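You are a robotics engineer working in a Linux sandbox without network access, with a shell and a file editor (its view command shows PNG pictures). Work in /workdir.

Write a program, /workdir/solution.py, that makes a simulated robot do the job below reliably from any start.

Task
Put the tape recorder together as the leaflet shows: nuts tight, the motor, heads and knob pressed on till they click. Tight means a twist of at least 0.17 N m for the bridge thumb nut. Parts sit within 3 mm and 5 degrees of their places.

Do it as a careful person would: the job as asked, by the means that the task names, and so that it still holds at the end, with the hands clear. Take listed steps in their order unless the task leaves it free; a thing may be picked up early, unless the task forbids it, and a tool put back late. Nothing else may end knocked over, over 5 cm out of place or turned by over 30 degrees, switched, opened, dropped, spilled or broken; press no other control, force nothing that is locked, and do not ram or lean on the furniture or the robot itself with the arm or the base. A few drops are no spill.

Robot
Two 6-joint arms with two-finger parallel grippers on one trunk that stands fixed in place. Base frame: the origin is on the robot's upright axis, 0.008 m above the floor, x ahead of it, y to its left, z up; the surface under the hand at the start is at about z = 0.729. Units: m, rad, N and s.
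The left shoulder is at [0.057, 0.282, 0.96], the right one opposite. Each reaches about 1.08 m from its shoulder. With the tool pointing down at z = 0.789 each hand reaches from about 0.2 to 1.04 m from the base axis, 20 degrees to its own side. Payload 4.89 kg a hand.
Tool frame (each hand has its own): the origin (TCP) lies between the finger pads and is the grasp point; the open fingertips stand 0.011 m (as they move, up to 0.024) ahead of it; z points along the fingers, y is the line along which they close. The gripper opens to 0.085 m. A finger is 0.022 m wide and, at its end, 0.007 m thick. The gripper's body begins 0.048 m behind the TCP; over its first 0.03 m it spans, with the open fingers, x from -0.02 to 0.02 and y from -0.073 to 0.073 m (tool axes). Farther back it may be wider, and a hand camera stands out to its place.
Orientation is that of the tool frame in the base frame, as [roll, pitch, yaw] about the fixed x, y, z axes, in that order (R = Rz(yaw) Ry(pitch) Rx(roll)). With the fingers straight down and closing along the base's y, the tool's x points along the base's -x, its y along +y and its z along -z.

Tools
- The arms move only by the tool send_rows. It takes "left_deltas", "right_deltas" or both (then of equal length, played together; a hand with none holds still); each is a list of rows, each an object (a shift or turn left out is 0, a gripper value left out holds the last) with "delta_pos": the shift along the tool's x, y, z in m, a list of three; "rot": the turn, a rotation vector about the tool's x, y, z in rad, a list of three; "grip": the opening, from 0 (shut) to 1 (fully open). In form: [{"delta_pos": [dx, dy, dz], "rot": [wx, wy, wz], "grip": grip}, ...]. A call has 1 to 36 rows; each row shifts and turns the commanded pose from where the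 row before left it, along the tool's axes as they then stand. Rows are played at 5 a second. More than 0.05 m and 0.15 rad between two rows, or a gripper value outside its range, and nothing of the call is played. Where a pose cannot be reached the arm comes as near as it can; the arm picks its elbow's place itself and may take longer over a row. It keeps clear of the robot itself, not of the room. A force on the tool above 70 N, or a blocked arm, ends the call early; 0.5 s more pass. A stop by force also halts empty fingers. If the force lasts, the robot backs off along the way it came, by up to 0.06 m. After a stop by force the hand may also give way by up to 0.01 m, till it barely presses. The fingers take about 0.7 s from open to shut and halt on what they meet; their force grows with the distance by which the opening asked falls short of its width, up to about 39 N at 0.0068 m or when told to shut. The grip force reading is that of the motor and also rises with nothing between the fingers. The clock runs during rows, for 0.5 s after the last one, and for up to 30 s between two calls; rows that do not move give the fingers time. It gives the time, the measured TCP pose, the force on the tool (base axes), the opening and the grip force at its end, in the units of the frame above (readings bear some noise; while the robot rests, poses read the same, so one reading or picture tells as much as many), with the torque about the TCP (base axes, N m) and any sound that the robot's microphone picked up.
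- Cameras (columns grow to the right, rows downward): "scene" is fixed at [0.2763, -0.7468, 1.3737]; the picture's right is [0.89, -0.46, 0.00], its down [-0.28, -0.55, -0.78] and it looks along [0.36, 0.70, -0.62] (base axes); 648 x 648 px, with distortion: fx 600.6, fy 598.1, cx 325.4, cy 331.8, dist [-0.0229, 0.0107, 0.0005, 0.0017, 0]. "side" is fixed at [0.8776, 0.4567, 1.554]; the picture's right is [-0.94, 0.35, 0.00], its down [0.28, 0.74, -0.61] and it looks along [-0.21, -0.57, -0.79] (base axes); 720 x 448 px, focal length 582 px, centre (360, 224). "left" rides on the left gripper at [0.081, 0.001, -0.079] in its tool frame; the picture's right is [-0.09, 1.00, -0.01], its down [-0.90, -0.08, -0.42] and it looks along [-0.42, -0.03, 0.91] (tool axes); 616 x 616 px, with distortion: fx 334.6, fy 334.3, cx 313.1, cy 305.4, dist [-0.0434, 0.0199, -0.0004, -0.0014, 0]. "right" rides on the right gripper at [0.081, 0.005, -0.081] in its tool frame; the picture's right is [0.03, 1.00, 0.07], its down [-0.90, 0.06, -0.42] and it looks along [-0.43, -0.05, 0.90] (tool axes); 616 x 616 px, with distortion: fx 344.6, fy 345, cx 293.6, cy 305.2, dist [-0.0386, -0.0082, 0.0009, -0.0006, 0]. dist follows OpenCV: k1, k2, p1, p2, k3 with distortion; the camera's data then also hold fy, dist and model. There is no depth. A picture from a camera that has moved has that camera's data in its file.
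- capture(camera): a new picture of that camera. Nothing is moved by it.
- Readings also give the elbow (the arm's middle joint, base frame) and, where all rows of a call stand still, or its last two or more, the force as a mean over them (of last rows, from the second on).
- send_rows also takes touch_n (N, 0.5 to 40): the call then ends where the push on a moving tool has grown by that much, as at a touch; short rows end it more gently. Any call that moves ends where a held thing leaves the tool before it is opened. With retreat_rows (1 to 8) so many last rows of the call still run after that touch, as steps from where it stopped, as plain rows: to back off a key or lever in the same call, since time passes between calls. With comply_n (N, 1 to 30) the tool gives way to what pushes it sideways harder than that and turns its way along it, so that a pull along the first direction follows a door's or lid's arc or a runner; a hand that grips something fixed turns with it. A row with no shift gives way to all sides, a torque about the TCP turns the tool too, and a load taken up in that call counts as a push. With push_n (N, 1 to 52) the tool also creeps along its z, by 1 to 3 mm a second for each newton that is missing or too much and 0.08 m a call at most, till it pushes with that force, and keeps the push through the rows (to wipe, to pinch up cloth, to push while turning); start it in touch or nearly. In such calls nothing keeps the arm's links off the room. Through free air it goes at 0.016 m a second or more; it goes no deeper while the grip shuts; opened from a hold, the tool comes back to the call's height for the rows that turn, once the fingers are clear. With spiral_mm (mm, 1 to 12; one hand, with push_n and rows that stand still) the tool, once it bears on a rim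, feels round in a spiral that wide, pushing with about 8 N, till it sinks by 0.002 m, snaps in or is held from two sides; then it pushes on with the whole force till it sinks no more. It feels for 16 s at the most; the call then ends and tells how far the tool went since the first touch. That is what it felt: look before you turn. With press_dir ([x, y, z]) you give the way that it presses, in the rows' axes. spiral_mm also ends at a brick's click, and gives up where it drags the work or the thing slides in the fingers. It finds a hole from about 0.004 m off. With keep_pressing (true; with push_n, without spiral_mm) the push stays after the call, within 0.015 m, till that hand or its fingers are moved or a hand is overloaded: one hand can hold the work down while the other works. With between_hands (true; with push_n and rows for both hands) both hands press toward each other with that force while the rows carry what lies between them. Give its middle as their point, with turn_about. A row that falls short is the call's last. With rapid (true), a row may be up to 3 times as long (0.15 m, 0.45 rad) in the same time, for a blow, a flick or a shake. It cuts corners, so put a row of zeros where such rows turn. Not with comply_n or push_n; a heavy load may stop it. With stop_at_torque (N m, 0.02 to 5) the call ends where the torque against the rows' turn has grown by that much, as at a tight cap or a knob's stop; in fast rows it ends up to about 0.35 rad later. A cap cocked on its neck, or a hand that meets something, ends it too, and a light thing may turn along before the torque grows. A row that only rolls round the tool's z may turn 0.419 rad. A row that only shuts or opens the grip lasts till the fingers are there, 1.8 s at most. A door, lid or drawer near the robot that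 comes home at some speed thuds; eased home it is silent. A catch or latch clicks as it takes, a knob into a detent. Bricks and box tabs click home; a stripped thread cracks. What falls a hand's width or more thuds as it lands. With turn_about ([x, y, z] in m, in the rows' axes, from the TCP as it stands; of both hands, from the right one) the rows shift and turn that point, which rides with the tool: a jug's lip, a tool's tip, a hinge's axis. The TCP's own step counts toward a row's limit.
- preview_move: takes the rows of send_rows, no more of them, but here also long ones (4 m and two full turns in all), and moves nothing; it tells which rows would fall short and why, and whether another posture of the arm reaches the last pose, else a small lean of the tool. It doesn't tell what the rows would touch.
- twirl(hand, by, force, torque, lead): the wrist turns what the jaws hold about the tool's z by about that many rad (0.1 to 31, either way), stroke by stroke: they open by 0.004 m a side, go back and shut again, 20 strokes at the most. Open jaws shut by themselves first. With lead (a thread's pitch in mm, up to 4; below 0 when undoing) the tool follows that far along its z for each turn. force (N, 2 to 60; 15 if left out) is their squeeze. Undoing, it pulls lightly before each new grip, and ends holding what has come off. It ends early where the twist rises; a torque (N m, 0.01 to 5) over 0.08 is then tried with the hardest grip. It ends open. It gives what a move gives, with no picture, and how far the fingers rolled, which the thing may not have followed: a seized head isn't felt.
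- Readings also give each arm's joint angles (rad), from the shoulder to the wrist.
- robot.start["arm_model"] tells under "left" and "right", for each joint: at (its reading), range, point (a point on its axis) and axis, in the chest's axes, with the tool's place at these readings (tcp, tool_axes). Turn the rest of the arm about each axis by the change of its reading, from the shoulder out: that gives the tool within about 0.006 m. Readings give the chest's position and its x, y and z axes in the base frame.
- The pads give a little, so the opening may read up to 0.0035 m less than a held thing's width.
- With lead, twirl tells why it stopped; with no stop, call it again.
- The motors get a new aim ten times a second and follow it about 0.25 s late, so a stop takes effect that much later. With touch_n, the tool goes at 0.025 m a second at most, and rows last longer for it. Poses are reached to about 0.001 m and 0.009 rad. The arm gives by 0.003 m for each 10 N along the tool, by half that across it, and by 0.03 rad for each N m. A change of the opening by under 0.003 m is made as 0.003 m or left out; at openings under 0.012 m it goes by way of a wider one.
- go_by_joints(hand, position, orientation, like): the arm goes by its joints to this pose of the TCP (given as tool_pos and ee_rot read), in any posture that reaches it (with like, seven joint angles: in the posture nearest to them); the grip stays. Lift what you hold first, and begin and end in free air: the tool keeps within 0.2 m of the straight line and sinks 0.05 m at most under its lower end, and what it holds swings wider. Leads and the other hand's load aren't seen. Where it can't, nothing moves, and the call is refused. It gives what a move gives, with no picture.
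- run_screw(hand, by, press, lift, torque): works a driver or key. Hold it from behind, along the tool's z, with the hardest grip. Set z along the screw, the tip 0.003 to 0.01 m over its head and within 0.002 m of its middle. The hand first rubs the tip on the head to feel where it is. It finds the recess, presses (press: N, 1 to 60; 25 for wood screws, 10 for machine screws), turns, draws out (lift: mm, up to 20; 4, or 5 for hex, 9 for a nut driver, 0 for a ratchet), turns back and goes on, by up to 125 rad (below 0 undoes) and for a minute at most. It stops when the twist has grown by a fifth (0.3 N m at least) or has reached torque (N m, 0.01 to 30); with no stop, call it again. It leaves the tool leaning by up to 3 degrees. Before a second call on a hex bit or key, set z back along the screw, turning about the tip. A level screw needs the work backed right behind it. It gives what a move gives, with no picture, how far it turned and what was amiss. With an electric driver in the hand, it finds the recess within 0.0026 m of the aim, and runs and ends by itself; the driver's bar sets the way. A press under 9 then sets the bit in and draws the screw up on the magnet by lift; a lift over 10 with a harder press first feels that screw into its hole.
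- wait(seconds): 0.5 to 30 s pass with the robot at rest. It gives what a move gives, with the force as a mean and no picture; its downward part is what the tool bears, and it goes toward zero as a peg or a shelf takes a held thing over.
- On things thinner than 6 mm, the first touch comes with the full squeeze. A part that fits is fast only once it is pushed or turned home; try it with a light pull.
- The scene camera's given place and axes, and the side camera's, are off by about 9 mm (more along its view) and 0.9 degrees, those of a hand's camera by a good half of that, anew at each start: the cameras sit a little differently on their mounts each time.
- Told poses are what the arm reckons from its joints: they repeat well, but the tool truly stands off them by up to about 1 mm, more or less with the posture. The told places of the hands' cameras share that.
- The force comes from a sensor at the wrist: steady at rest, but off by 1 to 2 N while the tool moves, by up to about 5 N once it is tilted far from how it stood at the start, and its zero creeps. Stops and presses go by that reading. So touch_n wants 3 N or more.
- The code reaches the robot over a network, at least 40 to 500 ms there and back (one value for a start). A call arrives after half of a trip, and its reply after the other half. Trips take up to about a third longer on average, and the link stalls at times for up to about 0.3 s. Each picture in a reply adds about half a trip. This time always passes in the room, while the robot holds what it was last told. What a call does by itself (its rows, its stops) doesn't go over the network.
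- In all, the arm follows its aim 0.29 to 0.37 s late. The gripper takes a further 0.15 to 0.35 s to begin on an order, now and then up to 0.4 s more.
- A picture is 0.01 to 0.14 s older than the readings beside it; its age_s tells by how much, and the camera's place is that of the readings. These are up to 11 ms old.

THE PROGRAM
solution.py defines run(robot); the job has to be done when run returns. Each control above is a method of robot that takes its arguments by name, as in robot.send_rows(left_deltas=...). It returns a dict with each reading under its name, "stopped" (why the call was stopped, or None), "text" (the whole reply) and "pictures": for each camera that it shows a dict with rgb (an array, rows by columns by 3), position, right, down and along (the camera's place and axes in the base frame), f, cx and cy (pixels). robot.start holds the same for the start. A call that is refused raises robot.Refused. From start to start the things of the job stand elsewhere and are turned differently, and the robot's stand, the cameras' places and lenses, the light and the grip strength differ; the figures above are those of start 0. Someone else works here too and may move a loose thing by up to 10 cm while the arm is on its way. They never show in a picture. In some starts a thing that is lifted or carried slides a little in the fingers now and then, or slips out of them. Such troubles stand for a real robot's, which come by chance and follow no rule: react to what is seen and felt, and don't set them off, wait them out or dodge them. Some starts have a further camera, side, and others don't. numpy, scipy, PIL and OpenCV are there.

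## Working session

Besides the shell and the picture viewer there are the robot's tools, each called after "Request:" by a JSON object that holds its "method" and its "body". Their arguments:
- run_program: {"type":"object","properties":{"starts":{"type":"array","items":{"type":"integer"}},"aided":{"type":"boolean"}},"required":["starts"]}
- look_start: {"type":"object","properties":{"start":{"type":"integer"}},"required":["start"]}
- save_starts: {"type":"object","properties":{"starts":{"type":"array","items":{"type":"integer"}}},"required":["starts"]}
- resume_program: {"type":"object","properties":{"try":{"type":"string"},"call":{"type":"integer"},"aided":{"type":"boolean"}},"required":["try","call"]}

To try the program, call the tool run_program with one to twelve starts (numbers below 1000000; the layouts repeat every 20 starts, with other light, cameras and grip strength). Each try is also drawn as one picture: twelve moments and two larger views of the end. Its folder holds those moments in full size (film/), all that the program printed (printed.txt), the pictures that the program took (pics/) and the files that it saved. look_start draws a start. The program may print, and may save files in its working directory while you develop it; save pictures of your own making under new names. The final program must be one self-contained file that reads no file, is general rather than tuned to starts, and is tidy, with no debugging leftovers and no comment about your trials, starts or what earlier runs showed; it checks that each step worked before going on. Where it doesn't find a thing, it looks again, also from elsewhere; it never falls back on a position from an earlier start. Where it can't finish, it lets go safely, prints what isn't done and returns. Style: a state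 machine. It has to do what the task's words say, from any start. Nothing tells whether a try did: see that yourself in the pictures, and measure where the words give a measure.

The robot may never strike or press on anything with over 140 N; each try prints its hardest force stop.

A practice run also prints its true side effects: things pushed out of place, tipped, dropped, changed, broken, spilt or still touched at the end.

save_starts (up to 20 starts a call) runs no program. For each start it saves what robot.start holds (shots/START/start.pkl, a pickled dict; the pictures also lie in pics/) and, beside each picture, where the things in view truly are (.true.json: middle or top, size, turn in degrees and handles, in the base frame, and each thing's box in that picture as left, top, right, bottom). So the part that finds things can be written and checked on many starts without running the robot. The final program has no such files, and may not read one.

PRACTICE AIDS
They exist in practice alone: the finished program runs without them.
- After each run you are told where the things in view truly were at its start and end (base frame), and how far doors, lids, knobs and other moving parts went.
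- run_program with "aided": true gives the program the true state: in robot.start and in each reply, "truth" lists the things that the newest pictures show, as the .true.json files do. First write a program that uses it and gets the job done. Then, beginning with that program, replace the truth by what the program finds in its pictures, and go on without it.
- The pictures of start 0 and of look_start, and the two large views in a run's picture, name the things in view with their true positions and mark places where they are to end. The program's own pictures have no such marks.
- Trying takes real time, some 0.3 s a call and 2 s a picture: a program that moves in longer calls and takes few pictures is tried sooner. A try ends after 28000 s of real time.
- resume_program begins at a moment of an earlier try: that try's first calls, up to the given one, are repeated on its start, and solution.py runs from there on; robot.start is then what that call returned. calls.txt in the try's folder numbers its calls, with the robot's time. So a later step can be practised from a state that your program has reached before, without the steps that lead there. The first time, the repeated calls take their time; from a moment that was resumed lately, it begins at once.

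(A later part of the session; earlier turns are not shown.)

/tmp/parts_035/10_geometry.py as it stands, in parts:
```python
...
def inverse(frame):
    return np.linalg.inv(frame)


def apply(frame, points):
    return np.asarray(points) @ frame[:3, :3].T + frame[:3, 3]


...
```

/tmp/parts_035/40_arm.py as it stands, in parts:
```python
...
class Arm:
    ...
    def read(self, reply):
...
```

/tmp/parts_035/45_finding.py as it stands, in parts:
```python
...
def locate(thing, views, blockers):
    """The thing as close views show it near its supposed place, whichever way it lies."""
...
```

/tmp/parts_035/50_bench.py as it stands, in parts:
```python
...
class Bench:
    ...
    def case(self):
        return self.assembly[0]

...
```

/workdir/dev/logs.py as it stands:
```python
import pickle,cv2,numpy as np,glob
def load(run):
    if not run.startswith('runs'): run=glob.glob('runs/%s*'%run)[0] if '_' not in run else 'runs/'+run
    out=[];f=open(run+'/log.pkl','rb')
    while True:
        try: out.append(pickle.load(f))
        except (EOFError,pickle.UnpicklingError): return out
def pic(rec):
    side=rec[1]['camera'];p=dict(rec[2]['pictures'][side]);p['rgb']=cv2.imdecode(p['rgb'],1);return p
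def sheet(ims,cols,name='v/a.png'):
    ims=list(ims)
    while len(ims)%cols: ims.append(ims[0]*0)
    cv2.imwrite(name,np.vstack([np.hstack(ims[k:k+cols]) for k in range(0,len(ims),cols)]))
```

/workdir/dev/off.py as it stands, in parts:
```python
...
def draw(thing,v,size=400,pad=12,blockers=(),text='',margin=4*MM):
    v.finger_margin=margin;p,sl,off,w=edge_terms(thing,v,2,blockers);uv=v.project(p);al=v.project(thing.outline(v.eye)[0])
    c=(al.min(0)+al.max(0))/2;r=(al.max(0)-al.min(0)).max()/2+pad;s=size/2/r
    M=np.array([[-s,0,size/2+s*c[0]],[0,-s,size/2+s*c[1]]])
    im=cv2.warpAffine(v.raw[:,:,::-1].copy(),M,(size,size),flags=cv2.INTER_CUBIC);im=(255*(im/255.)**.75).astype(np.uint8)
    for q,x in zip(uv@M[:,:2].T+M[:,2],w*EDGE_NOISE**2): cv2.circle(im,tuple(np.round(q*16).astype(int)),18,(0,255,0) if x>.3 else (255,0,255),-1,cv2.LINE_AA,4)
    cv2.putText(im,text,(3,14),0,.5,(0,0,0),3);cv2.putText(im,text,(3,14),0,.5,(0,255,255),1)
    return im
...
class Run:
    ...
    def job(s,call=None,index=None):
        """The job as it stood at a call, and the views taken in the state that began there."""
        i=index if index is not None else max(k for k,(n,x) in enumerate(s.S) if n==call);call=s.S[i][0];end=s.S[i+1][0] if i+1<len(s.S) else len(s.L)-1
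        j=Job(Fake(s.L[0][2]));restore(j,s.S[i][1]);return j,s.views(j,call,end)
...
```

Request:
{"method": "run_program", "body": {"starts": [312,313,314,315,316,317,318,319,320,323,324,328], "aided": true}}

```text
start 312: the program ran to its end; ended at 2709 s after 1295 calls; force stops 0; side effects: none; picture: runs/036_start312/film.png
truly, at the start (base frame, m): tape recorder case middle [0.715, -0.001, 0.777], turned -99.0 degrees; capstan flywheel middle [0.693, 0.318, 0.762], turned -12.0 degrees; idler wheel middle [0.697, 0.208, 0.747], turned -155.0 degrees; reel platter middle [0.593, -0.18, 0.75], turned 106.0 degrees; reel platter middle [0.84, 0.154, 0.75], turned 8.0 degrees; head bridge middle [0.573, -0.039, 0.76], turned 90.0 degrees; pinch roller middle [0.509, -0.304, 0.747], turned 117.0 degrees; tape guide middle [0.627, -0.223, 0.748], turned 78.0 degrees; tape guide middle [0.489, -0.072, 0.748], turned 134.0 degrees; full tape reel middle [0.539, -0.234, 0.747], turned 161.0 degrees; empty tape reel middle [0.739, -0.182, 0.747], turned 123.0 degrees; tape motor middle [0.867, 0.299, 0.756], turned 23.0 degrees; bridge thumb nut middle [0.479, 0.043, 0.747], turned -19.0 degrees; bridge thumb nut middle [0.55, 0.238, 0.748], turned 111.0 degrees; erase head middle [0.868, -0.2, 0.747], turned -64.0 degrees; play head middle [0.834, -0.06, 0.747], turned 85.0 degrees
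truly, at the end (base frame, m): tape recorder case middle [0.715, -0.002, 0.777], turned -99.0 degrees; capstan flywheel middle [0.683, -0.032, 0.797], turned -1.0 degrees; idler wheel middle [0.703, 0.007, 0.783], turned -82.0 degrees; reel platter middle [0.749, -0.059, 0.785], turned -76.0 degrees; reel platter middle [0.765, 0.042, 0.785], turned -11.0 degrees; head bridge middle [0.676, 0.005, 0.804], turned -99.0 degrees; pinch roller middle [0.67, -0.03, 0.806], turned 133.0 degrees; tape guide middle [0.681, -0.054, 0.806], turned 168.0 degrees; tape guide middle [0.697, 0.056, 0.806], turned -157.0 degrees; full tape reel middle [0.765, 0.043, 0.8], turned 110.0 degrees; empty tape reel middle [0.749, -0.059, 0.8], turned 85.0 degrees; tape motor middle [0.714, 0.028, 0.77], turned 1.0 degrees; bridge thumb nut middle [0.662, -0.068, 0.807], turned 18.0 degrees; bridge thumb nut middle [0.685, 0.078, 0.807], turned 73.0 degrees; erase head middle [0.689, 0.032, 0.808], turned 81.0 degrees; play head middle [0.684, 0.003, 0.808], turned 81.0 degrees
left 0 t2709 idler:AIM>HUNT(slip) platter:AIM>HUNT(slip) bridge:AIM>HUNT(slip) thumb nut:AIM>HUNT(slip) play head:SET_DOWN>HUNT(slip) tape guide:AIM>HUNT(slip) pinch roller:AIM>HUNT(slip) full reel:AIM>HUNT(slip) knob:AIM>HUNT(slip) knob:CHECK>PRESS

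start 313: the program ran to its end; ended at 3063 s after 1391 calls; force stops 0; side effects: none; picture: runs/036_start313/film.png
truly, at the start (base frame, m): tape recorder case middle [0.735, -0.07, 0.772], turned -173.0 degrees; capstan flywheel middle [0.72, 0.259, 0.757], turned -15.0 degrees; idler wheel middle [0.601, -0.187, 0.742], turned -177.0 degrees; reel platter middle [0.565, -0.257, 0.745], turned 14.0 degrees; reel platter middle [0.515, -0.321, 0.745], turned -158.0 degrees; head bridge middle [0.523, -0.037, 0.751], turned -107.0 degrees; pinch roller middle [0.782, 0.04, 0.743], turned 115.0 degrees; tape guide middle [0.666, -0.255, 0.743], turned -58.0 degrees; tape guide middle [0.756, -0.231, 0.743], turned 155.0 degrees; full tape reel middle [0.867, 0.188, 0.742], turned 101.0 degrees; empty tape reel middle [0.817, -0.188, 0.742], turned 30.0 degrees; tape motor middle [0.573, 0.262, 0.752], turned 85.0 degrees; bridge thumb nut middle [0.636, 0.127, 0.744], turned 74.0 degrees; bridge thumb nut middle [0.719, 0.147, 0.744], turned 2.0 degrees; erase head middle [0.834, 0.286, 0.743], turned 112.0 degrees; play head middle [0.547, 0.139, 0.743], turned 6.0 degrees
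truly, at the end (base frame, m): tape recorder case middle [0.735, -0.07, 0.772], turned -173.0 degrees; capstan flywheel middle [0.699, -0.048, 0.791], turned 45.0 degrees; idler wheel middle [0.74, -0.057, 0.777], turned -179.0 degrees; reel platter middle [0.79, -0.104, 0.779], turned 31.0 degrees; reel platter middle [0.691, -0.117, 0.779], turned -141.0 degrees; head bridge middle [0.731, -0.032, 0.797], turned -173.0 degrees; pinch roller middle [0.698, -0.035, 0.799], turned 98.0 degrees; tape guide middle [0.679, -0.052, 0.799], turned -90.0 degrees; tape guide middle [0.784, -0.038, 0.799], turned -144.0 degrees; full tape reel middle [0.789, -0.105, 0.794], turned 87.0 degrees; empty tape reel middle [0.692, -0.116, 0.794], turned 107.0 degrees; tape motor middle [0.762, -0.062, 0.765], turned 176.0 degrees; bridge thumb nut middle [0.66, -0.039, 0.8], turned -171.0 degrees; bridge thumb nut middle [0.801, -0.022, 0.8], turned 156.0 degrees; erase head middle [0.76, -0.036, 0.801], turned -173.0 degrees; play head middle [0.732, -0.04, 0.801], turned 7.0 degrees
left 0 t3063 motor:SET_DOWN>HUNT(slip) idler:AIM>HUNT(slip) thumb nut:AIM>HUNT(slip) thumb nut:INSPECT>DRAG*3 thumb nut:GRASP>RECOVER thumb nut:GRASP>INSPECT thumb nut:INSPECT>HUNT thumb nut:CHOOSE>TAKE_STOCK thumb nut:DRAG>TAKE_STOCK play head:SET_DOWN>HUNT(slip) erase head:SET_DOWN>HUNT(slip) knob:AIM>HUNT(slip)

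start 314: the program ran to its end; ended at 928 s after 485 calls; force stops 0; side effects: none; picture: runs/036_start314/film.png
truly, at the start (base frame, m): tape recorder case middle [0.843, -0.082, 0.768], turned -21.0 degrees; capstan flywheel middle [0.879, 0.161, 0.753], turned -133.0 degrees; idler wheel middle [0.689, 0.146, 0.738], turned 87.0 degrees; reel platter middle [0.88, -0.312, 0.741], turned -48.0 degrees; reel platter middle [0.605, -0.324, 0.741], turned 22.0 degrees; head bridge middle [0.673, -0.083, 0.751], turned -109.0 degrees; pinch roller middle [0.589, -0.151, 0.739], turned 113.0 degrees; tape guide middle [0.81, -0.224, 0.739], turned 177.0 degrees; tape guide middle [0.62, -0.254, 0.739], turned 177.0 degrees; full tape reel middle [0.771, -0.315, 0.738], turned -158.0 degrees; empty tape reel middle [0.791, 0.223, 0.738], turned 95.0 degrees; tape motor middle [0.704, 0.08, 0.747], turned -149.0 degrees; bridge thumb nut middle [0.563, -0.39, 0.74], turned -36.0 degrees; bridge thumb nut middle [0.638, -0.199, 0.74], turned -45.0 degrees; erase head middle [0.805, 0.087, 0.739], turned 168.0 degrees; play head middle [0.688, 0.235, 0.739], turned 31.0 degrees
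truly, at the end (base frame, m): tape recorder case middle [0.843, -0.082, 0.768], turned -21.0 degrees; capstan flywheel middle [0.925, 0.037, 0.759], turned 60.0 degrees; idler wheel middle [0.689, 0.146, 0.738], turned 87.0 degrees; reel platter middle [0.88, -0.312, 0.741], turned -48.0 degrees; reel platter middle [0.605, -0.324, 0.741], turned 22.0 degrees; head bridge middle [0.676, -0.097, 0.751], turned -102.0 degrees; pinch roller middle [0.589, -0.151, 0.739], turned 113.0 degrees; tape guide middle [0.81, -0.224, 0.739], turned 177.0 degrees; tape guide middle [0.62, -0.254, 0.739], turned 177.0 degrees; full tape reel middle [0.771, -0.315, 0.738], turned -158.0 degrees; empty tape reel middle [0.791, 0.223, 0.738], turned 95.0 degrees; tape motor middle [0.815, -0.076, 0.761], turned 169.0 degrees; bridge thumb nut middle [0.563, -0.39, 0.74], turned -36.0 degrees; bridge thumb nut middle [0.638, -0.199, 0.74], turned -45.0 degrees; erase head middle [0.805, 0.087, 0.739], turned 168.0 degrees; play head middle [0.688, 0.235, 0.739], turned 31.0 degrees
Not fitted: flywheel, idler, platter, platter, bridge, thumb nut, thumb nut, play head, erase head, tape guide, tape guide, pinch roller, empty reel, full reel, knob
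left 15 t928 motor:AIM>HUNT(slip) flywheel:AIM>HUNT(slip) flywheel:SET_DOWN>RECOVER*11

start 315: the program ran to its end; ended at 3297 s after 1380 calls; force stops 0; side effects: none; picture: runs/036_start315/film.png
truly, at the start (base frame, m): tape recorder case middle [0.712, 0.052, 0.769], turned -87.0 degrees; capstan flywheel middle [0.709, 0.418, 0.754], turned 82.0 degrees; idler wheel middle [0.492, -0.057, 0.738], turned 96.0 degrees; reel platter middle [0.488, 0.116, 0.741], turned -90.0 degrees; reel platter middle [0.712, -0.124, 0.741], turned -59.0 degrees; head bridge middle [0.555, -0.077, 0.747], turned 95.0 degrees; pinch roller middle [0.437, 0.368, 0.739], turned 141.0 degrees; tape guide middle [0.561, -0.208, 0.739], turned -178.0 degrees; tape guide middle [0.84, -0.199, 0.739], turned 91.0 degrees; full tape reel middle [0.643, -0.216, 0.738], turned -46.0 degrees; empty tape reel middle [0.575, 0.337, 0.738], turned -158.0 degrees; tape motor middle [0.708, 0.3, 0.748], turned 52.0 degrees; bridge thumb nut middle [0.485, 0.21, 0.74], turned 66.0 degrees; bridge thumb nut middle [0.75, 0.233, 0.74], turned -114.0 degrees; erase head middle [0.648, -0.134, 0.739], turned 22.0 degrees; play head middle [0.864, -0.232, 0.739], turned 50.0 degrees
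truly, at the end (base frame, m): tape recorder case middle [0.712, 0.052, 0.769], turned -88.0 degrees; capstan flywheel middle [0.686, 0.016, 0.789], turned 12.0 degrees; idler wheel middle [0.699, 0.058, 0.774], turned 48.0 degrees; reel platter middle [0.757, 0.003, 0.776], turned -165.0 degrees; reel platter middle [0.753, 0.106, 0.776], turned -87.0 degrees; head bridge middle [0.673, 0.051, 0.796], turned -88.0 degrees; pinch roller middle [0.437, 0.368, 0.739], turned 141.0 degrees; tape guide middle [0.683, 0.105, 0.798], turned -123.0 degrees; tape guide middle [0.688, -0.03, 0.771], turned 101.0 degrees; full tape reel middle [0.643, -0.216, 0.738], turned -46.0 degrees; empty tape reel middle [0.575, 0.337, 0.738], turned -158.0 degrees; tape motor middle [0.706, 0.081, 0.762], turned 62.0 degrees; bridge thumb nut middle [0.674, -0.023, 0.798], turned 100.0 degrees; bridge thumb nut middle [0.667, 0.125, 0.798], turned 108.0 degrees; erase head middle [0.68, 0.08, 0.8], turned 93.0 degrees; play head middle [0.681, 0.051, 0.8], turned 93.0 degrees
Not fitted: tape guide, pinch roller, empty reel, full reel, knob
left 5 t3297 motor:SET_DOWN>HUNT(slip) platter:AIM>HUNT(slip) thumb nut:AIM>HUNT(slip) thumb nut:CHOOSE>TAKE_STOCK*2 thumb nut:INSPECT>DRAG play head:SET_DOWN>HUNT(slip) erase head:SET_DOWN>HUNT(slip) tape guide:AIM>HUNT(slip) tape guide:INSPECT>DRAG*3 tape guide:DRAG>TAKE_STOCK*3 tape guide:CHOOSE>TAKE_STOCK*2

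start 316: the program ran to its end; ended at 2309 s after 1128 calls; force stops 0; side effects: none; picture: runs/036_start316/film.png
truly, at the start (base frame, m): tape recorder case middle [0.779, -0.058, 0.769], turned -85.0 degrees; capstan flywheel middle [0.795, 0.18, 0.755], turned -36.0 degrees; idler wheel middle [0.609, 0.175, 0.74], turned 83.0 degrees; reel platter middle [0.631, -0.325, 0.743], turned -159.0 degrees; reel platter middle [0.788, -0.302, 0.743], turned -95.0 degrees; head bridge middle [0.561, -0.084, 0.752], turned 122.0 degrees; pinch roller middle [0.703, 0.128, 0.741], turned -179.0 degrees; tape guide middle [0.641, -0.108, 0.741], turned -148.0 degrees; tape guide middle [0.554, -0.171, 0.741], turned 134.0 degrees; full tape reel middle [0.995, 0.152, 0.74], turned -93.0 degrees; empty tape reel middle [0.551, -0.401, 0.74], turned 76.0 degrees; tape motor middle [0.569, 0.058, 0.749], turned -98.0 degrees; bridge thumb nut middle [0.801, -0.194, 0.742], turned 104.0 degrees; bridge thumb nut middle [0.772, -0.354, 0.742], turned 77.0 degrees; erase head middle [0.69, 0.198, 0.741], turned -97.0 degrees; play head middle [0.81, -0.244, 0.741], turned 57.0 degrees
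truly, at the end (base frame, m): tape recorder case middle [0.778, -0.058, 0.769], turned -85.0 degrees; capstan flywheel middle [0.756, -0.093, 0.788], turned -92.0 degrees; idler wheel middle [0.766, -0.053, 0.774], turned -10.0 degrees; reel platter middle [0.822, -0.102, 0.776], turned 151.0 degrees; reel platter middle [0.814, -0.007, 0.776], turned -84.0 degrees; head bridge middle [0.742, -0.061, 0.794], turned -85.0 degrees; pinch roller middle [0.744, -0.094, 0.796], turned 179.0 degrees; tape guide middle [0.75, -0.01, 0.796], turned -67.0 degrees; tape guide middle [0.759, -0.114, 0.796], turned 46.0 degrees; full tape reel middle [0.814, -0.007, 0.79], turned -58.0 degrees; empty tape reel middle [0.822, -0.103, 0.79], turned 150.0 degrees; tape motor middle [0.772, -0.032, 0.762], turned -108.0 degrees; bridge thumb nut middle [0.734, 0.007, 0.797], turned 138.0 degrees; bridge thumb nut middle [0.746, -0.131, 0.797], turned 85.0 degrees; erase head middle [0.747, -0.034, 0.798], turned -86.0 degrees; play head middle [0.75, -0.061, 0.798], turned 95.0 degrees
left 0 t2309 motor:SET_DOWN>HUNT(slip) motor:AIM>HUNT(slip) platter:GRASP>INSPECT platter:INSPECT>HUNT platter:AIM>HUNT(slip) thumb nut:AIM>HUNT(slip) play head:SET_DOWN>HUNT(slip) knob:CHECK>PRESS

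start 317: the program ran to its end; ended at 1248 s after 696 calls; force stops 0; side effects: none; picture: runs/036_start317/film.png
truly, at the start (base frame, m): tape recorder case middle [0.663, 0.036, 0.785], turned -86.0 degrees; capstan flywheel middle [0.738, 0.297, 0.769], turned 89.0 degrees; idler wheel middle [0.607, 0.366, 0.753], turned 175.0 degrees; reel platter middle [0.496, -0.248, 0.756], turned 59.0 degrees; reel platter middle [0.796, -0.214, 0.756], turned 5.0 degrees; head bridge middle [0.507, 0.049, 0.766], turned 88.0 degrees; pinch roller middle [0.557, -0.218, 0.753], turned -154.0 degrees; tape guide middle [0.653, 0.372, 0.754], turned -130.0 degrees; tape guide middle [0.72, -0.264, 0.754], turned 40.0 degrees; full tape reel middle [0.736, -0.173, 0.753], turned -30.0 degrees; empty tape reel middle [0.593, -0.141, 0.753], turned -98.0 degrees; tape motor middle [0.628, 0.305, 0.763], turned 48.0 degrees; bridge thumb nut middle [0.47, -0.087, 0.755], turned -62.0 degrees; bridge thumb nut middle [0.447, 0.034, 0.755], turned 97.0 degrees; erase head middle [0.448, -0.043, 0.753], turned -1.0 degrees; play head middle [0.551, 0.197, 0.753], turned -50.0 degrees
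truly, at the end (base frame, m): tape recorder case middle [0.663, 0.036, 0.785], turned -86.0 degrees; capstan flywheel middle [0.638, -0.003, 0.805], turned -38.0 degrees; idler wheel middle [0.65, 0.042, 0.79], turned 78.0 degrees; reel platter middle [0.712, -0.014, 0.793], turned 81.0 degrees; reel platter middle [0.704, 0.093, 0.793], turned -63.0 degrees; head bridge middle [0.507, 0.049, 0.766], turned 88.0 degrees; pinch roller middle [0.557, -0.218, 0.753], turned -154.0 degrees; tape guide middle [0.653, 0.372, 0.754], turned -130.0 degrees; tape guide middle [0.72, -0.264, 0.754], turned 40.0 degrees; full tape reel middle [0.736, -0.173, 0.753], turned -30.0 degrees; empty tape reel middle [0.593, -0.141, 0.753], turned -98.0 degrees; tape motor middle [0.656, 0.065, 0.777], turned -98.0 degrees; bridge thumb nut middle [0.47, -0.087, 0.755], turned -62.0 degrees; bridge thumb nut middle [0.447, 0.034, 0.755], turned 97.0 degrees; erase head middle [0.448, -0.043, 0.753], turned -1.0 degrees; play head middle [0.551, 0.197, 0.753], turned -50.0 degrees
Not fitted: bridge, thumb nut, thumb nut, play head, erase head, tape guide, tape guide, pinch roller, empty reel, full reel, knob
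left 11 t1248 motor:SET_DOWN>HUNT(slip) flywheel:AIM>HUNT(slip) platter:AIM>HUNT(slip) bridge:GRASP>RECOVER*4 bridge:CHOOSE>TAKE_STOCK*5

start 318: the program ran to its end; ended at 2271 s after 1157 calls; force stops 0; side effects: none; picture: runs/036_start318/film.png
truly, at the start (base frame, m): tape recorder case middle [0.73, -0.068, 0.77], turned -114.0 degrees; capstan flywheel middle [0.965, 0.134, 0.756], turned 94.0 degrees; idler wheel middle [0.718, -0.266, 0.743], turned -96.0 degrees; reel platter middle [0.596, -0.302, 0.745], turned 30.0 degrees; reel platter middle [0.626, -0.201, 0.745], turned -172.0 degrees; head bridge middle [0.571, -0.099, 0.755], turned -105.0 degrees; pinch roller middle [0.65, 0.234, 0.743], turned -166.0 degrees; tape guide middle [0.572, 0.178, 0.743], turned 135.0 degrees; tape guide middle [0.612, -0.262, 0.743], turned 75.0 degrees; full tape reel middle [0.805, -0.316, 0.743], turned -57.0 degrees; empty tape reel middle [0.719, -0.351, 0.743], turned -111.0 degrees; tape motor middle [0.695, 0.133, 0.751], turned -22.0 degrees; bridge thumb nut middle [0.48, -0.141, 0.742], turned -118.0 degrees; bridge thumb nut middle [0.55, 0.013, 0.744], turned -134.0 degrees; erase head middle [0.824, -0.224, 0.743], turned -29.0 degrees; play head middle [0.883, 0.181, 0.743], turned 25.0 degrees
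truly, at the end (base frame, m): tape recorder case middle [0.728, -0.069, 0.77], turned -113.0 degrees; capstan flywheel middle [0.693, -0.088, 0.788], turned 164.0 degrees; idler wheel middle [0.72, -0.059, 0.775], turned -53.0 degrees; reel platter middle [0.745, -0.126, 0.777], turned 26.0 degrees; reel platter middle [0.782, -0.041, 0.777], turned 175.0 degrees; head bridge middle [0.695, -0.055, 0.794], turned -113.0 degrees; pinch roller middle [0.682, -0.083, 0.796], turned -134.0 degrees; tape guide middle [0.726, -0.015, 0.796], turned -142.0 degrees; tape guide middle [0.686, -0.107, 0.796], turned 179.0 degrees; full tape reel middle [0.782, -0.042, 0.791], turned -2.0 degrees; empty tape reel middle [0.745, -0.126, 0.791], turned -175.0 degrees; tape motor middle [0.735, -0.043, 0.764], turned 57.0 degrees; bridge thumb nut middle [0.667, -0.115, 0.797], turned -85.0 degrees; bridge thumb nut middle [0.72, 0.008, 0.797], turned 8.0 degrees; erase head middle [0.713, -0.034, 0.798], turned -113.0 degrees; play head middle [0.702, -0.058, 0.798], turned -113.0 degrees
left 0 t2271 motor:CHECK>PRESS bridge:AIM>HUNT(slip) tape guide:AIM>HUNT(slip) pinch roller:AIM>HUNT(slip) full reel:AIM>HUNT(slip) knob:AIM>HUNT(slip)

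start 319: the program ran to its end; ended at 2533 s after 1235 calls; force stops 0; side effects: none; picture: runs/036_start319/film.png
truly, at the start (base frame, m): tape recorder case middle [0.638, 0.137, 0.775], turned -85.0 degrees; capstan flywheel middle [0.76, 0.406, 0.759], turned 138.0 degrees; idler wheel middle [0.472, 0.401, 0.744], turned -135.0 degrees; reel platter middle [0.669, -0.112, 0.747], turned 101.0 degrees; reel platter middle [0.786, -0.009, 0.747], turned 65.0 degrees; head bridge middle [0.45, 0.138, 0.756], turned -51.0 degrees; pinch roller middle [0.681, -0.027, 0.744], turned -39.0 degrees; tape guide middle [0.475, -0.062, 0.745], turned 21.0 degrees; tape guide middle [0.406, 0.27, 0.745], turned -22.0 degrees; full tape reel middle [0.443, 0.346, 0.744], turned -45.0 degrees; empty tape reel middle [0.844, -0.155, 0.744], turned -177.0 degrees; tape motor middle [0.596, 0.323, 0.754], turned -136.0 degrees; bridge thumb nut middle [0.774, 0.16, 0.746], turned 71.0 degrees; bridge thumb nut middle [0.531, -0.095, 0.746], turned 63.0 degrees; erase head middle [0.5, 0.007, 0.744], turned -95.0 degrees; play head middle [0.612, -0.093, 0.744], turned 20.0 degrees
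truly, at the end (base frame, m): tape recorder case middle [0.636, 0.138, 0.775], turned -85.0 degrees; capstan flywheel middle [0.612, 0.1, 0.794], turned 73.0 degrees; idler wheel middle [0.623, 0.143, 0.78], turned 81.0 degrees; reel platter middle [0.683, 0.09, 0.782], turned 108.0 degrees; reel platter middle [0.675, 0.192, 0.782], turned 51.0 degrees; head bridge middle [0.597, 0.134, 0.801], turned -86.0 degrees; pinch roller middle [0.599, 0.099, 0.803], turned -102.0 degrees; tape guide middle [0.615, 0.078, 0.804], turned 59.0 degrees; tape guide middle [0.607, 0.189, 0.804], turned 9.0 degrees; full tape reel middle [0.675, 0.192, 0.797], turned -60.0 degrees; empty tape reel middle [0.683, 0.09, 0.797], turned -101.0 degrees; tape motor middle [0.629, 0.166, 0.767], turned 102.0 degrees; bridge thumb nut middle [0.589, 0.208, 0.804], turned 161.0 degrees; bridge thumb nut middle [0.601, 0.06, 0.804], turned 180.0 degrees; erase head middle [0.603, 0.163, 0.805], turned -85.0 degrees; play head middle [0.606, 0.135, 0.805], turned 94.0 degrees
left 0 t2533 motor:SET_DOWN>HUNT(slip) idler:AIM>HUNT(slip) platter:AIM>HUNT(slip) play head:SET_DOWN>HUNT(slip) tape guide:AIM>HUNT(slip) pinch roller:AIM>HUNT(slip) empty reel:AIM>HUNT(slip) knob:AIM>HUNT(slip) knob:INSPECT>DRAG*2 knob:GRASP>RECOVER

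start 320: the program ran to its end; ended at 2507 s after 1189 calls; force stops 0; side effects: none; picture: runs/036_start320/film.png
truly, at the start (base frame, m): tape recorder case middle [0.676, -0.162, 0.762], turned -93.0 degrees; capstan flywheel middle [0.513, 0.063, 0.749], turned -39.0 degrees; idler wheel middle [0.606, -0.342, 0.735], turned -169.0 degrees; reel platter middle [0.591, 0.211, 0.737], turned -2.0 degrees; reel platter middle [0.503, -0.004, 0.737], turned 64.0 degrees; head bridge middle [0.794, 0.11, 0.738], turned 4.0 degrees; pinch roller middle [0.497, -0.397, 0.735], turned -3.0 degrees; tape guide middle [0.486, -0.158, 0.736], turned 28.0 degrees; tape guide middle [0.562, -0.231, 0.736], turned 146.0 degrees; full tape reel middle [0.804, -0.007, 0.735], turned -10.0 degrees; empty tape reel middle [0.615, 0.019, 0.735], turned 39.0 degrees; tape motor middle [0.673, 0.205, 0.743], turned 108.0 degrees; bridge thumb nut middle [0.584, 0.155, 0.736], turned -109.0 degrees; bridge thumb nut middle [0.52, -0.23, 0.736], turned 69.0 degrees; erase head middle [0.812, -0.319, 0.735], turned 160.0 degrees; play head middle [0.615, 0.095, 0.735], turned 7.0 degrees
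truly, at the end (base frame, m): tape recorder case middle [0.672, -0.163, 0.762], turned -93.0 degrees; capstan flywheel middle [0.647, -0.193, 0.78], turned -72.0 degrees; idler wheel middle [0.662, -0.156, 0.767], turned -146.0 degrees; reel platter middle [0.709, -0.211, 0.769], turned -63.0 degrees; reel platter middle [0.713, -0.118, 0.769], turned -56.0 degrees; head bridge middle [0.637, -0.162, 0.786], turned -93.0 degrees; pinch roller middle [0.634, -0.194, 0.788], turned -4.0 degrees; tape guide middle [0.646, -0.214, 0.788], turned 78.0 degrees; tape guide middle [0.651, -0.115, 0.788], turned 49.0 degrees; full tape reel middle [0.713, -0.118, 0.783], turned -13.0 degrees; empty tape reel middle [0.708, -0.211, 0.783], turned 6.0 degrees; tape motor middle [0.669, -0.137, 0.756], turned 107.0 degrees; bridge thumb nut middle [0.632, -0.228, 0.789], turned 15.0 degrees; bridge thumb nut middle [0.638, -0.095, 0.789], turned -106.0 degrees; erase head middle [0.646, -0.136, 0.79], turned 86.0 degrees; play head middle [0.644, -0.162, 0.79], turned 86.0 degrees
left 0 t2507 motor:AIM>HUNT(slip) flywheel:AIM>HUNT(slip) idler:AIM>HUNT(slip) platter:AIM>HUNT(slip)*2 thumb nut:AIM>HUNT(slip) thumb nut:INSPECT>DRAG*2 erase head:SET_DOWN>HUNT(slip) tape guide:AIM>HUNT(slip) knob:AIM>HUNT(slip)

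start 323: the program ran to its end; ended at 2387 s after 1163 calls; force stops 0; side effects: none; picture: runs/036_start323/film.png
truly, at the start (base frame, m): tape recorder case middle [0.718, 0.128, 0.776], turned -87.0 degrees; capstan flywheel middle [0.655, 0.342, 0.76], turned -158.0 degrees; idler wheel middle [0.762, -0.101, 0.744], turned 15.0 degrees; reel platter middle [0.564, 0.288, 0.747], turned -139.0 degrees; reel platter middle [0.556, 0.217, 0.747], turned 90.0 degrees; head bridge middle [0.513, -0.097, 0.749], turned -71.0 degrees; pinch roller middle [0.608, 0.053, 0.745], turned 16.0 degrees; tape guide middle [0.863, -0.216, 0.745], turned -179.0 degrees; tape guide middle [0.687, -0.094, 0.745], turned 76.0 degrees; full tape reel middle [0.795, 0.379, 0.744], turned -78.0 degrees; empty tape reel middle [0.701, -0.186, 0.744], turned -49.0 degrees; tape motor middle [0.555, 0.35, 0.754], turned -108.0 degrees; bridge thumb nut middle [0.474, 0.101, 0.746], turned 43.0 degrees; bridge thumb nut middle [0.826, -0.053, 0.746], turned -5.0 degrees; erase head middle [0.592, -0.005, 0.745], turned -131.0 degrees; play head middle [0.504, 0.221, 0.745], turned -30.0 degrees
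truly, at the end (base frame, m): tape recorder case middle [0.717, 0.127, 0.776], turned -88.0 degrees; capstan flywheel middle [0.691, 0.091, 0.795], turned -146.0 degrees; idler wheel middle [0.704, 0.134, 0.781], turned 67.0 degrees; reel platter middle [0.763, 0.078, 0.783], turned 9.0 degrees; reel platter middle [0.758, 0.182, 0.783], turned 93.0 degrees; head bridge middle [0.678, 0.126, 0.803], turned -88.0 degrees; pinch roller middle [0.678, 0.091, 0.804], turned 10.0 degrees; tape guide middle [0.694, 0.069, 0.805], turned -106.0 degrees; tape guide middle [0.689, 0.181, 0.805], turned 153.0 degrees; full tape reel middle [0.759, 0.181, 0.799], turned -96.0 degrees; empty tape reel middle [0.763, 0.077, 0.799], turned -36.0 degrees; tape motor middle [0.711, 0.156, 0.768], turned 73.0 degrees; bridge thumb nut middle [0.672, 0.201, 0.805], turned 31.0 degrees; bridge thumb nut middle [0.678, 0.051, 0.805], turned -29.0 degrees; erase head middle [0.685, 0.156, 0.806], turned -87.0 degrees; play head middle [0.686, 0.127, 0.807], turned -87.0 degrees
left 0 t2387 platter:AIM>HUNT(slip) play head:SET_DOWN>HUNT(slip) erase head:SET_DOWN>HUNT(slip)*2 knob:AIM>HUNT(slip)

start 324: the program ran to its end; ended at 2280 s after 1169 calls; force stops 0; side effects: none; picture: runs/036_start324/film.png
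truly, at the start (base frame, m): tape recorder case middle [0.743, 0.084, 0.784], turned -103.0 degrees; capstan flywheel middle [0.764, 0.282, 0.768], turned 78.0 degrees; idler wheel middle [0.534, -0.117, 0.753], turned 90.0 degrees; reel platter middle [0.598, -0.07, 0.756], turned -167.0 degrees; reel platter middle [0.748, -0.082, 0.756], turned 11.0 degrees; head bridge middle [0.548, 0.066, 0.766], turned -82.0 degrees; pinch roller middle [0.576, -0.236, 0.753], turned -46.0 degrees; tape guide middle [0.55, 0.18, 0.754], turned 96.0 degrees; tape guide middle [0.87, 0.033, 0.754], turned 108.0 degrees; full tape reel middle [0.677, -0.154, 0.753], turned -130.0 degrees; empty tape reel middle [0.852, -0.141, 0.753], turned 48.0 degrees; tape motor middle [0.622, 0.28, 0.762], turned 46.0 degrees; bridge thumb nut middle [0.951, 0.295, 0.754], turned 44.0 degrees; bridge thumb nut middle [0.539, 0.304, 0.754], turned 6.0 degrees; erase head middle [0.599, -0.128, 0.753], turned -104.0 degrees; play head middle [0.563, 0.403, 0.753], turned 59.0 degrees
truly, at the end (base frame, m): tape recorder case middle [0.742, 0.084, 0.784], turned -103.0 degrees; capstan flywheel middle [0.707, 0.056, 0.805], turned 55.0 degrees; idler wheel middle [0.731, 0.094, 0.79], turned 114.0 degrees; reel platter middle [0.773, 0.023, 0.792], turned -159.0 degrees; reel platter middle [0.798, 0.126, 0.792], turned 88.0 degrees; head bridge middle [0.702, 0.094, 0.812], turned -103.0 degrees; pinch roller middle [0.693, 0.059, 0.814], turned -58.0 degrees; tape guide middle [0.702, 0.033, 0.814], turned 43.0 degrees; tape guide middle [0.728, 0.145, 0.814], turned -130.0 degrees; full tape reel middle [0.798, 0.126, 0.808], turned 28.0 degrees; empty tape reel middle [0.773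, 0.023, 0.808], turned 66.0 degrees; tape motor middle [0.744, 0.114, 0.777], turned 48.0 degrees; bridge thumb nut middle [0.683, 0.02, 0.815], turned 25.0 degrees; bridge thumb nut middle [0.718, 0.169, 0.815], turned 72.0 degrees; erase head middle [0.717, 0.121, 0.816], turned 76.0 degrees; play head middle [0.71, 0.092, 0.816], turned 76.0 degrees
left 0 t2280 motor:AIM>HUNT(slip) motor:CHECK>PRESS platter:GRASP>INSPECT platter:INSPECT>HUNT thumb nut:AIM>HUNT(slip) play head:SET_DOWN>HUNT(slip) tape guide:AIM>HUNT(slip) full reel:AIM>HUNT(slip) knob:GRASP>RECOVER

start 328: the program ran to its end; ended at 2542 s after 1149 calls; force stops 0; side effects: none; picture: runs/036_start328/film.png
truly, at the start (base frame, m): tape recorder case middle [0.679, -0.028, 0.78], turned 173.0 degrees; capstan flywheel middle [0.564, 0.168, 0.765], turned 58.0 degrees; idler wheel middle [0.483, 0.085, 0.751], turned -71.0 degrees; reel platter middle [0.511, 0.235, 0.754], turned -128.0 degrees; reel platter middle [0.752, -0.253, 0.754], turned -170.0 degrees; head bridge middle [0.491, -0.095, 0.764], turned -76.0 degrees; pinch roller middle [0.722, -0.378, 0.751], turned 78.0 degrees; tape guide middle [0.545, -0.253, 0.752], turned -82.0 degrees; tape guide middle [0.77, -0.39, 0.752], turned 75.0 degrees; full tape reel middle [0.672, -0.263, 0.751], turned 100.0 degrees; empty tape reel middle [0.663, -0.397, 0.751], turned -95.0 degrees; tape motor middle [0.685, 0.25, 0.76], turned 49.0 degrees; bridge thumb nut middle [0.689, 0.13, 0.752], turned -64.0 degrees; bridge thumb nut middle [0.453, 0.2, 0.752], turned 162.0 degrees; erase head middle [0.721, 0.074, 0.751], turned -143.0 degrees; play head middle [0.795, -0.268, 0.751], turned 94.0 degrees
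truly, at the end (base frame, m): tape recorder case middle [0.679, -0.027, 0.78], turned 173.0 degrees; capstan flywheel middle [0.65, 0.002, 0.798], turned 21.0 degrees; idler wheel middle [0.686, -0.017, 0.784], turned -79.0 degrees; reel platter middle [0.626, -0.061, 0.786], turned -165.0 degrees; reel platter middle [0.722, -0.073, 0.786], turned -132.0 degrees; head bridge middle [0.684, 0.01, 0.804], turned 173.0 degrees; pinch roller middle [0.652, 0.015, 0.806], turned 149.0 degrees; tape guide middle [0.732, -0.009, 0.806], turned -26.0 degrees; tape guide middle [0.629, 0.004, 0.806], turned -170.0 degrees; full tape reel middle [0.722, -0.073, 0.801], turned 114.0 degrees; empty tape reel middle [0.626, -0.061, 0.801], turned -150.0 degrees; tape motor middle [0.706, -0.026, 0.772], turned 164.0 degrees; bridge thumb nut middle [0.752, 0.003, 0.807], turned 63.0 degrees; bridge thumb nut middle [0.615, 0.02, 0.807], turned -101.0 degrees; erase head middle [0.71, -0.001, 0.808], turned 172.0 degrees; play head middle [0.683, 0.002, 0.808], turned 172.0 degrees
left 0 t2542 platter:AIM>HUNT(slip) platter:GRASP>INSPECT platter:INSPECT>HUNT erase head:AIM>HUNT(slip) tape guide:AIM>HUNT(slip)*2 tape guide:GRASP>INSPECT*2 tape guide:INSPECT>DRAG empty reel:AIM>HUNT(slip) knob:CHECK>PRESS
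```

```bash
cd /workdir; grep " bridge " runs/036_start317/trace.txt | head -19 | cut -c1-300; echo; grep " flywheel " runs/036_start314/trace.txt | sed -n '4,15p' | cut -c1-300
```

```text
394 t698 bridge CHOOSE>INSPECT: 
394 t710 bridge INSPECT>GRASP: loc s0.22 (-1.4 0.2 -0.0) tilt 10 turn 5; plan 5.5 right seat g0.8 lean 10>0 1s TRUE (1.8 -0.0 6.9) t0 y-1
402 t722 bridge GRASP>RECOVER: fit brid (-0.0 -0.7 -0.1) <-0.0 -0.0 0.1>; s0.24 TRUE (1.2 -0.1 6.8) t0 y-1
408 t724 bridge RECOVER>INSPECT:  TRUE (1.2 -0.1 6.8) t0 y-1
409 t734 bridge INSPECT>GRASP: loc s0.22 (-0.4 -0.0 -1.3) tilt 12 turn 2; plan 6.1 right mat g2.1 lean 10>10 1s TRUE (1.5 -0.0 8.1) t0 y-2
417 t747 bridge GRASP>RECOVER: fit brid (-0.1 -0.2 -0.1) <-0.0 0.2 -0.0>; s0.28 TRUE (1.4 -0.2 8.1) t0 y-2
423 t748 bridge RECOVER>INSPECT:  TRUE (1.4 -0.2 8.1) t0 y-2
424 t759 bridge INSPECT>GRASP: loc s0.21 (-0.7 -0.2 -0.5) tilt 14 turn 2; plan 6.5 right mat g2.6 lean 7>7 1s TRUE (2.0 -0.0 8.6) t0 y-2
432 t773 bridge GRASP>RECOVER: fit brid (-0.4 -0.5 0.1) <-0.2 -0.1 0.0>; s0.17 TRUE (1.6 0.5 8.6) t0 y-2
438 t774 bridge RECOVER>INSPECT:  TRUE (1.6 0.5 8.6) t0 y-2
439 t785 bridge INSPECT>GRASP: loc s0.22 (0.1 0.6 2.0) tilt 11 turn 3; plan 6.7 right mat g3.0 lean 0>0 1s TRUE (1.5 -0.1 6.6) t0 y-2
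447 t798 bridge GRASP>RECOVER: fit brid (-0.1 -0.1 0.1) <-0.3 -0.2 -0.1>; s0.21 TRUE (1.4 -0.1 6.6) t0 y-2
453 t800 bridge RECOVER>INSPECT:  TRUE (1.4 -0.1 6.6) t0 y-2
454 t810 bridge INSPECT>CHOOSE: loc s0.21 (-0.5 0.1 -1.8) tilt 14 turn 3 TRUE (1.4 -0.1 6.6) t0 y-2
462 t810 bridge CHOOSE>TAKE_STOCK: 
462 t890 bridge TAKE_STOCK>CHOOSE: case (0.0 0.0 -0.0) -0.0 s0.68 ; stock 11 empt 0.68 full 0.66 knob 0.65 play 0.61 thum 0.59 thum 0.56 pinc 0.55 eras 0.48 tape 0.43 tape 0.23; seek 28s 0.55(507.0 48.8 20.8) t1 0.55(507.0 48.8 20.8) t1 0.28(506.8 48.8 15.9) t7 0.23(720.0 -263.4 7.5) t1
520 t890 bridge CHOOSE>TAKE_STOCK: 
520 t999 bridge TAKE_STOCK>CHOOSE: case (1.1 -0.4 -0.2) -0.4 s0.63 ; stock 11 knob 0.69 thum 0.65 full 0.61 play 0.59 empt 0.58 thum 0.53 tape 0.43 pinc 0.40 eras 0.39 tape 0.20; seek 28s 0.50(506.8 49.1 20.9) t0 0.50(506.8 49.1 20.9) t0 0.49(507.1 49.2 20.4) t2 0.20(720.0 -263.8 7.4) t1
578 t999 bridge CHOOSE>TAKE_STOCK: 

204 t371 flywheel AIM>HUNT: SLIP [0.866, -0.011, 0.841] TRUE (5.1 3.7 -50.0) t1 y0
208 t389 flywheel HUNT>CHOOSE: case (0.7 -0.7 0.9) 0.1 s0.71 ; seek 4s 0.53(874.7 -11.1 25.1) t179 0.14(888.0 -5.6 15.5) t131 0.13(899.8 -10.6 15.7) t131 0.13(870.5 2.9 14.5) t132
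220 t389 flywheel CHOOSE>INSPECT: 
220 t404 flywheel INSPECT>GRASP: loc s0.53 (-0.2 -0.2 0.2) tilt 179 turn 46; plan 8.1 left mat g0.2 lean 33>57 0s TRUE (-0.6 0.2 27.8) t1 y0
228 t419 flywheel GRASP>SET_DOWN: fit flyw (-0.1 -0.3 -0.1) <-0.1 0.0 0.2>; s0.42 TRUE (-0.3 0.3 31.7) t1 y0
236 t431 flywheel SET_DOWN>INSPECT: sink 12.8T TRUE (16.6 23.5 -0.9) t90 y0
241 t443 flywheel INSPECT>GRASP: loc s0.40 (3.7 -0.8 -0.6) tilt 90 turn 180; plan 3.6 left mat g0.2 lean 33>57 1s TRUE (12.9 24.4 -0.3) t90 y0
249 t462 flywheel GRASP>SET_DOWN: fit flyw (-0.0 0.0 -0.2) <-0.1 -0.1 -0.2>; s0.43 TRUE (14.0 24.4 6.5) t90 y0
257 t468 flywheel SET_DOWN>RECOVER:  TRUE (-73.0 -10.6 -6.5) t179 y0
260 t470 flywheel RECOVER>SET_DOWN:  TRUE (-73.0 -10.6 13.5) t179 y0
261 t478 flywheel SET_DOWN>RECOVER:  TRUE (8.0 24.4 -6.5) t179 y0
264 t480 flywheel RECOVER>SET_DOWN:  TRUE (8.0 24.4 13.5) t179 y0
```

```bash
cd /workdir && grep " tape guide " runs/036_start315/trace.txt | sed -n '9,17p' | cut -c1-220; cat > /tmp/t5.py <<'EOF'
exec(open('dev/off.py').read())
ims=[]
for run,call in(('036_start317',394),('036_start314',220)):
    j,V=Run(run).job(call);s=locate(j.part,V,j.bench.assembly);ims+=[draw(s,v,400,pad=25) for v in V[:2]]
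R=Run('036_start315');call=[int(l.split()[0]) for l in R.T if 'tape guide INSPECT>DRAG' in l][0];j,V=R.job(call);s=locate(j.part,V,j.bench.assembly);ims+=[draw(s,v,400,pad=70) for v in V[:2]]
print(call,apply(inverse(j.bench.case.frame),s.middle)*1000/j.bench.scale)
cv2.imwrite('v/a.png',np.vstack([np.hstack(ims[0::2]),np.hstack(ims[1::2])]))
EOF
python /tmp/t5.py; grep -o "brid 0\.[0-9]*" runs/036_start317/trace.txt | head -1; grep -h "bridge INSPECT" runs/0{19,22,23,35,36}_*/trace.txt | grep -o "loc s[0-9.]*" | cut -c6- | sort | tr '\n' ' '
```

```text
1090 t2647 tape guide GRASP>AIM: fit tape (-0.1 -0.4 0.0) <-0.0 0.0 -0.0>; s0.44 TRUE (0.8 0.3 7.5) t0 y0
1098 t2657 tape guide AIM>HUNT: SLIP [0.705, -0.029, 0.853] TRUE (-17.9 -1.5 -56.4) t90 y0
1102 t2680 tape guide HUNT>CHOOSE: case (-0.2 0.2 0.0) -0.0 s0.65 ; seek 14s 0.18(688.1 -29.5 39.2) t89 0.16(688.2 -30.0 39.7) t98 0.24(580.9 -142.0 7.5) t91 0.22(581.3 -138.4 8.0) t89
1114 t2680 tape guide CHOOSE>INSPECT: 
1114 t2711 tape guide INSPECT>DRAG: loc s0.21 (-0.4 -0.0 0.0) tilt 88 turn 2; plan inf 2s TRUE (0.3 -0.4 -0.4) t90 y0
1122 t2711 tape guide DRAG>TAKE_STOCK: 
1122 t2815 tape guide TAKE_STOCK>CHOOSE: case (-0.1 0.2 0.1) 0.1 s0.71 ; stock 5 empt 0.69 knob 0.67 full 0.61 pinc 0.56; seek 42s 0.28(688.1 -29.2 37.9) t90 0.24(688.0 -30.5 41.7) t62
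1180 t2815 tape guide CHOOSE>INSPECT: 
1180 t2862 tape guide INSPECT>DRAG: loc s0.26 (-0.7 -1.3 0.5) tilt 89 turn 180; plan inf 2s TRUE (0.6 0.5 0.4) t90 y0
1114 [ 79.4 -26.8  38. ]
brid 0.30
0.02 0.05 0.06 0.07 0.08 0.09 0.11 0.12 0.14 0.17 0.21 0.21 0.22 0.22 0.22 0.24 0.29 0.31 0.32 0.32 0.34 0.37 0.38 0.38 0.39 0.40 0.41 0.41 0.42 0.42 0.43 0.43 0.44 0.44 0.44 0.44 0.45 0.45 0.45 0.45 0.45 0.45 0.46 0.46 0.46 0.46 0.46 0.46 0.47 0.47 0.47 0.47 0.47 0.47 0.47 0.48 0.48 0.48 0.48 0.48 0.49 0.49 0.49 0.49 0.49 0.50 0.50 0.51 0.51 0.52 0.52 0.52 0.52 0.53 0.54 0.54 0.54 0.54 0.54 0.54 0.55 0.55 0.55 0.56 0.57 
```

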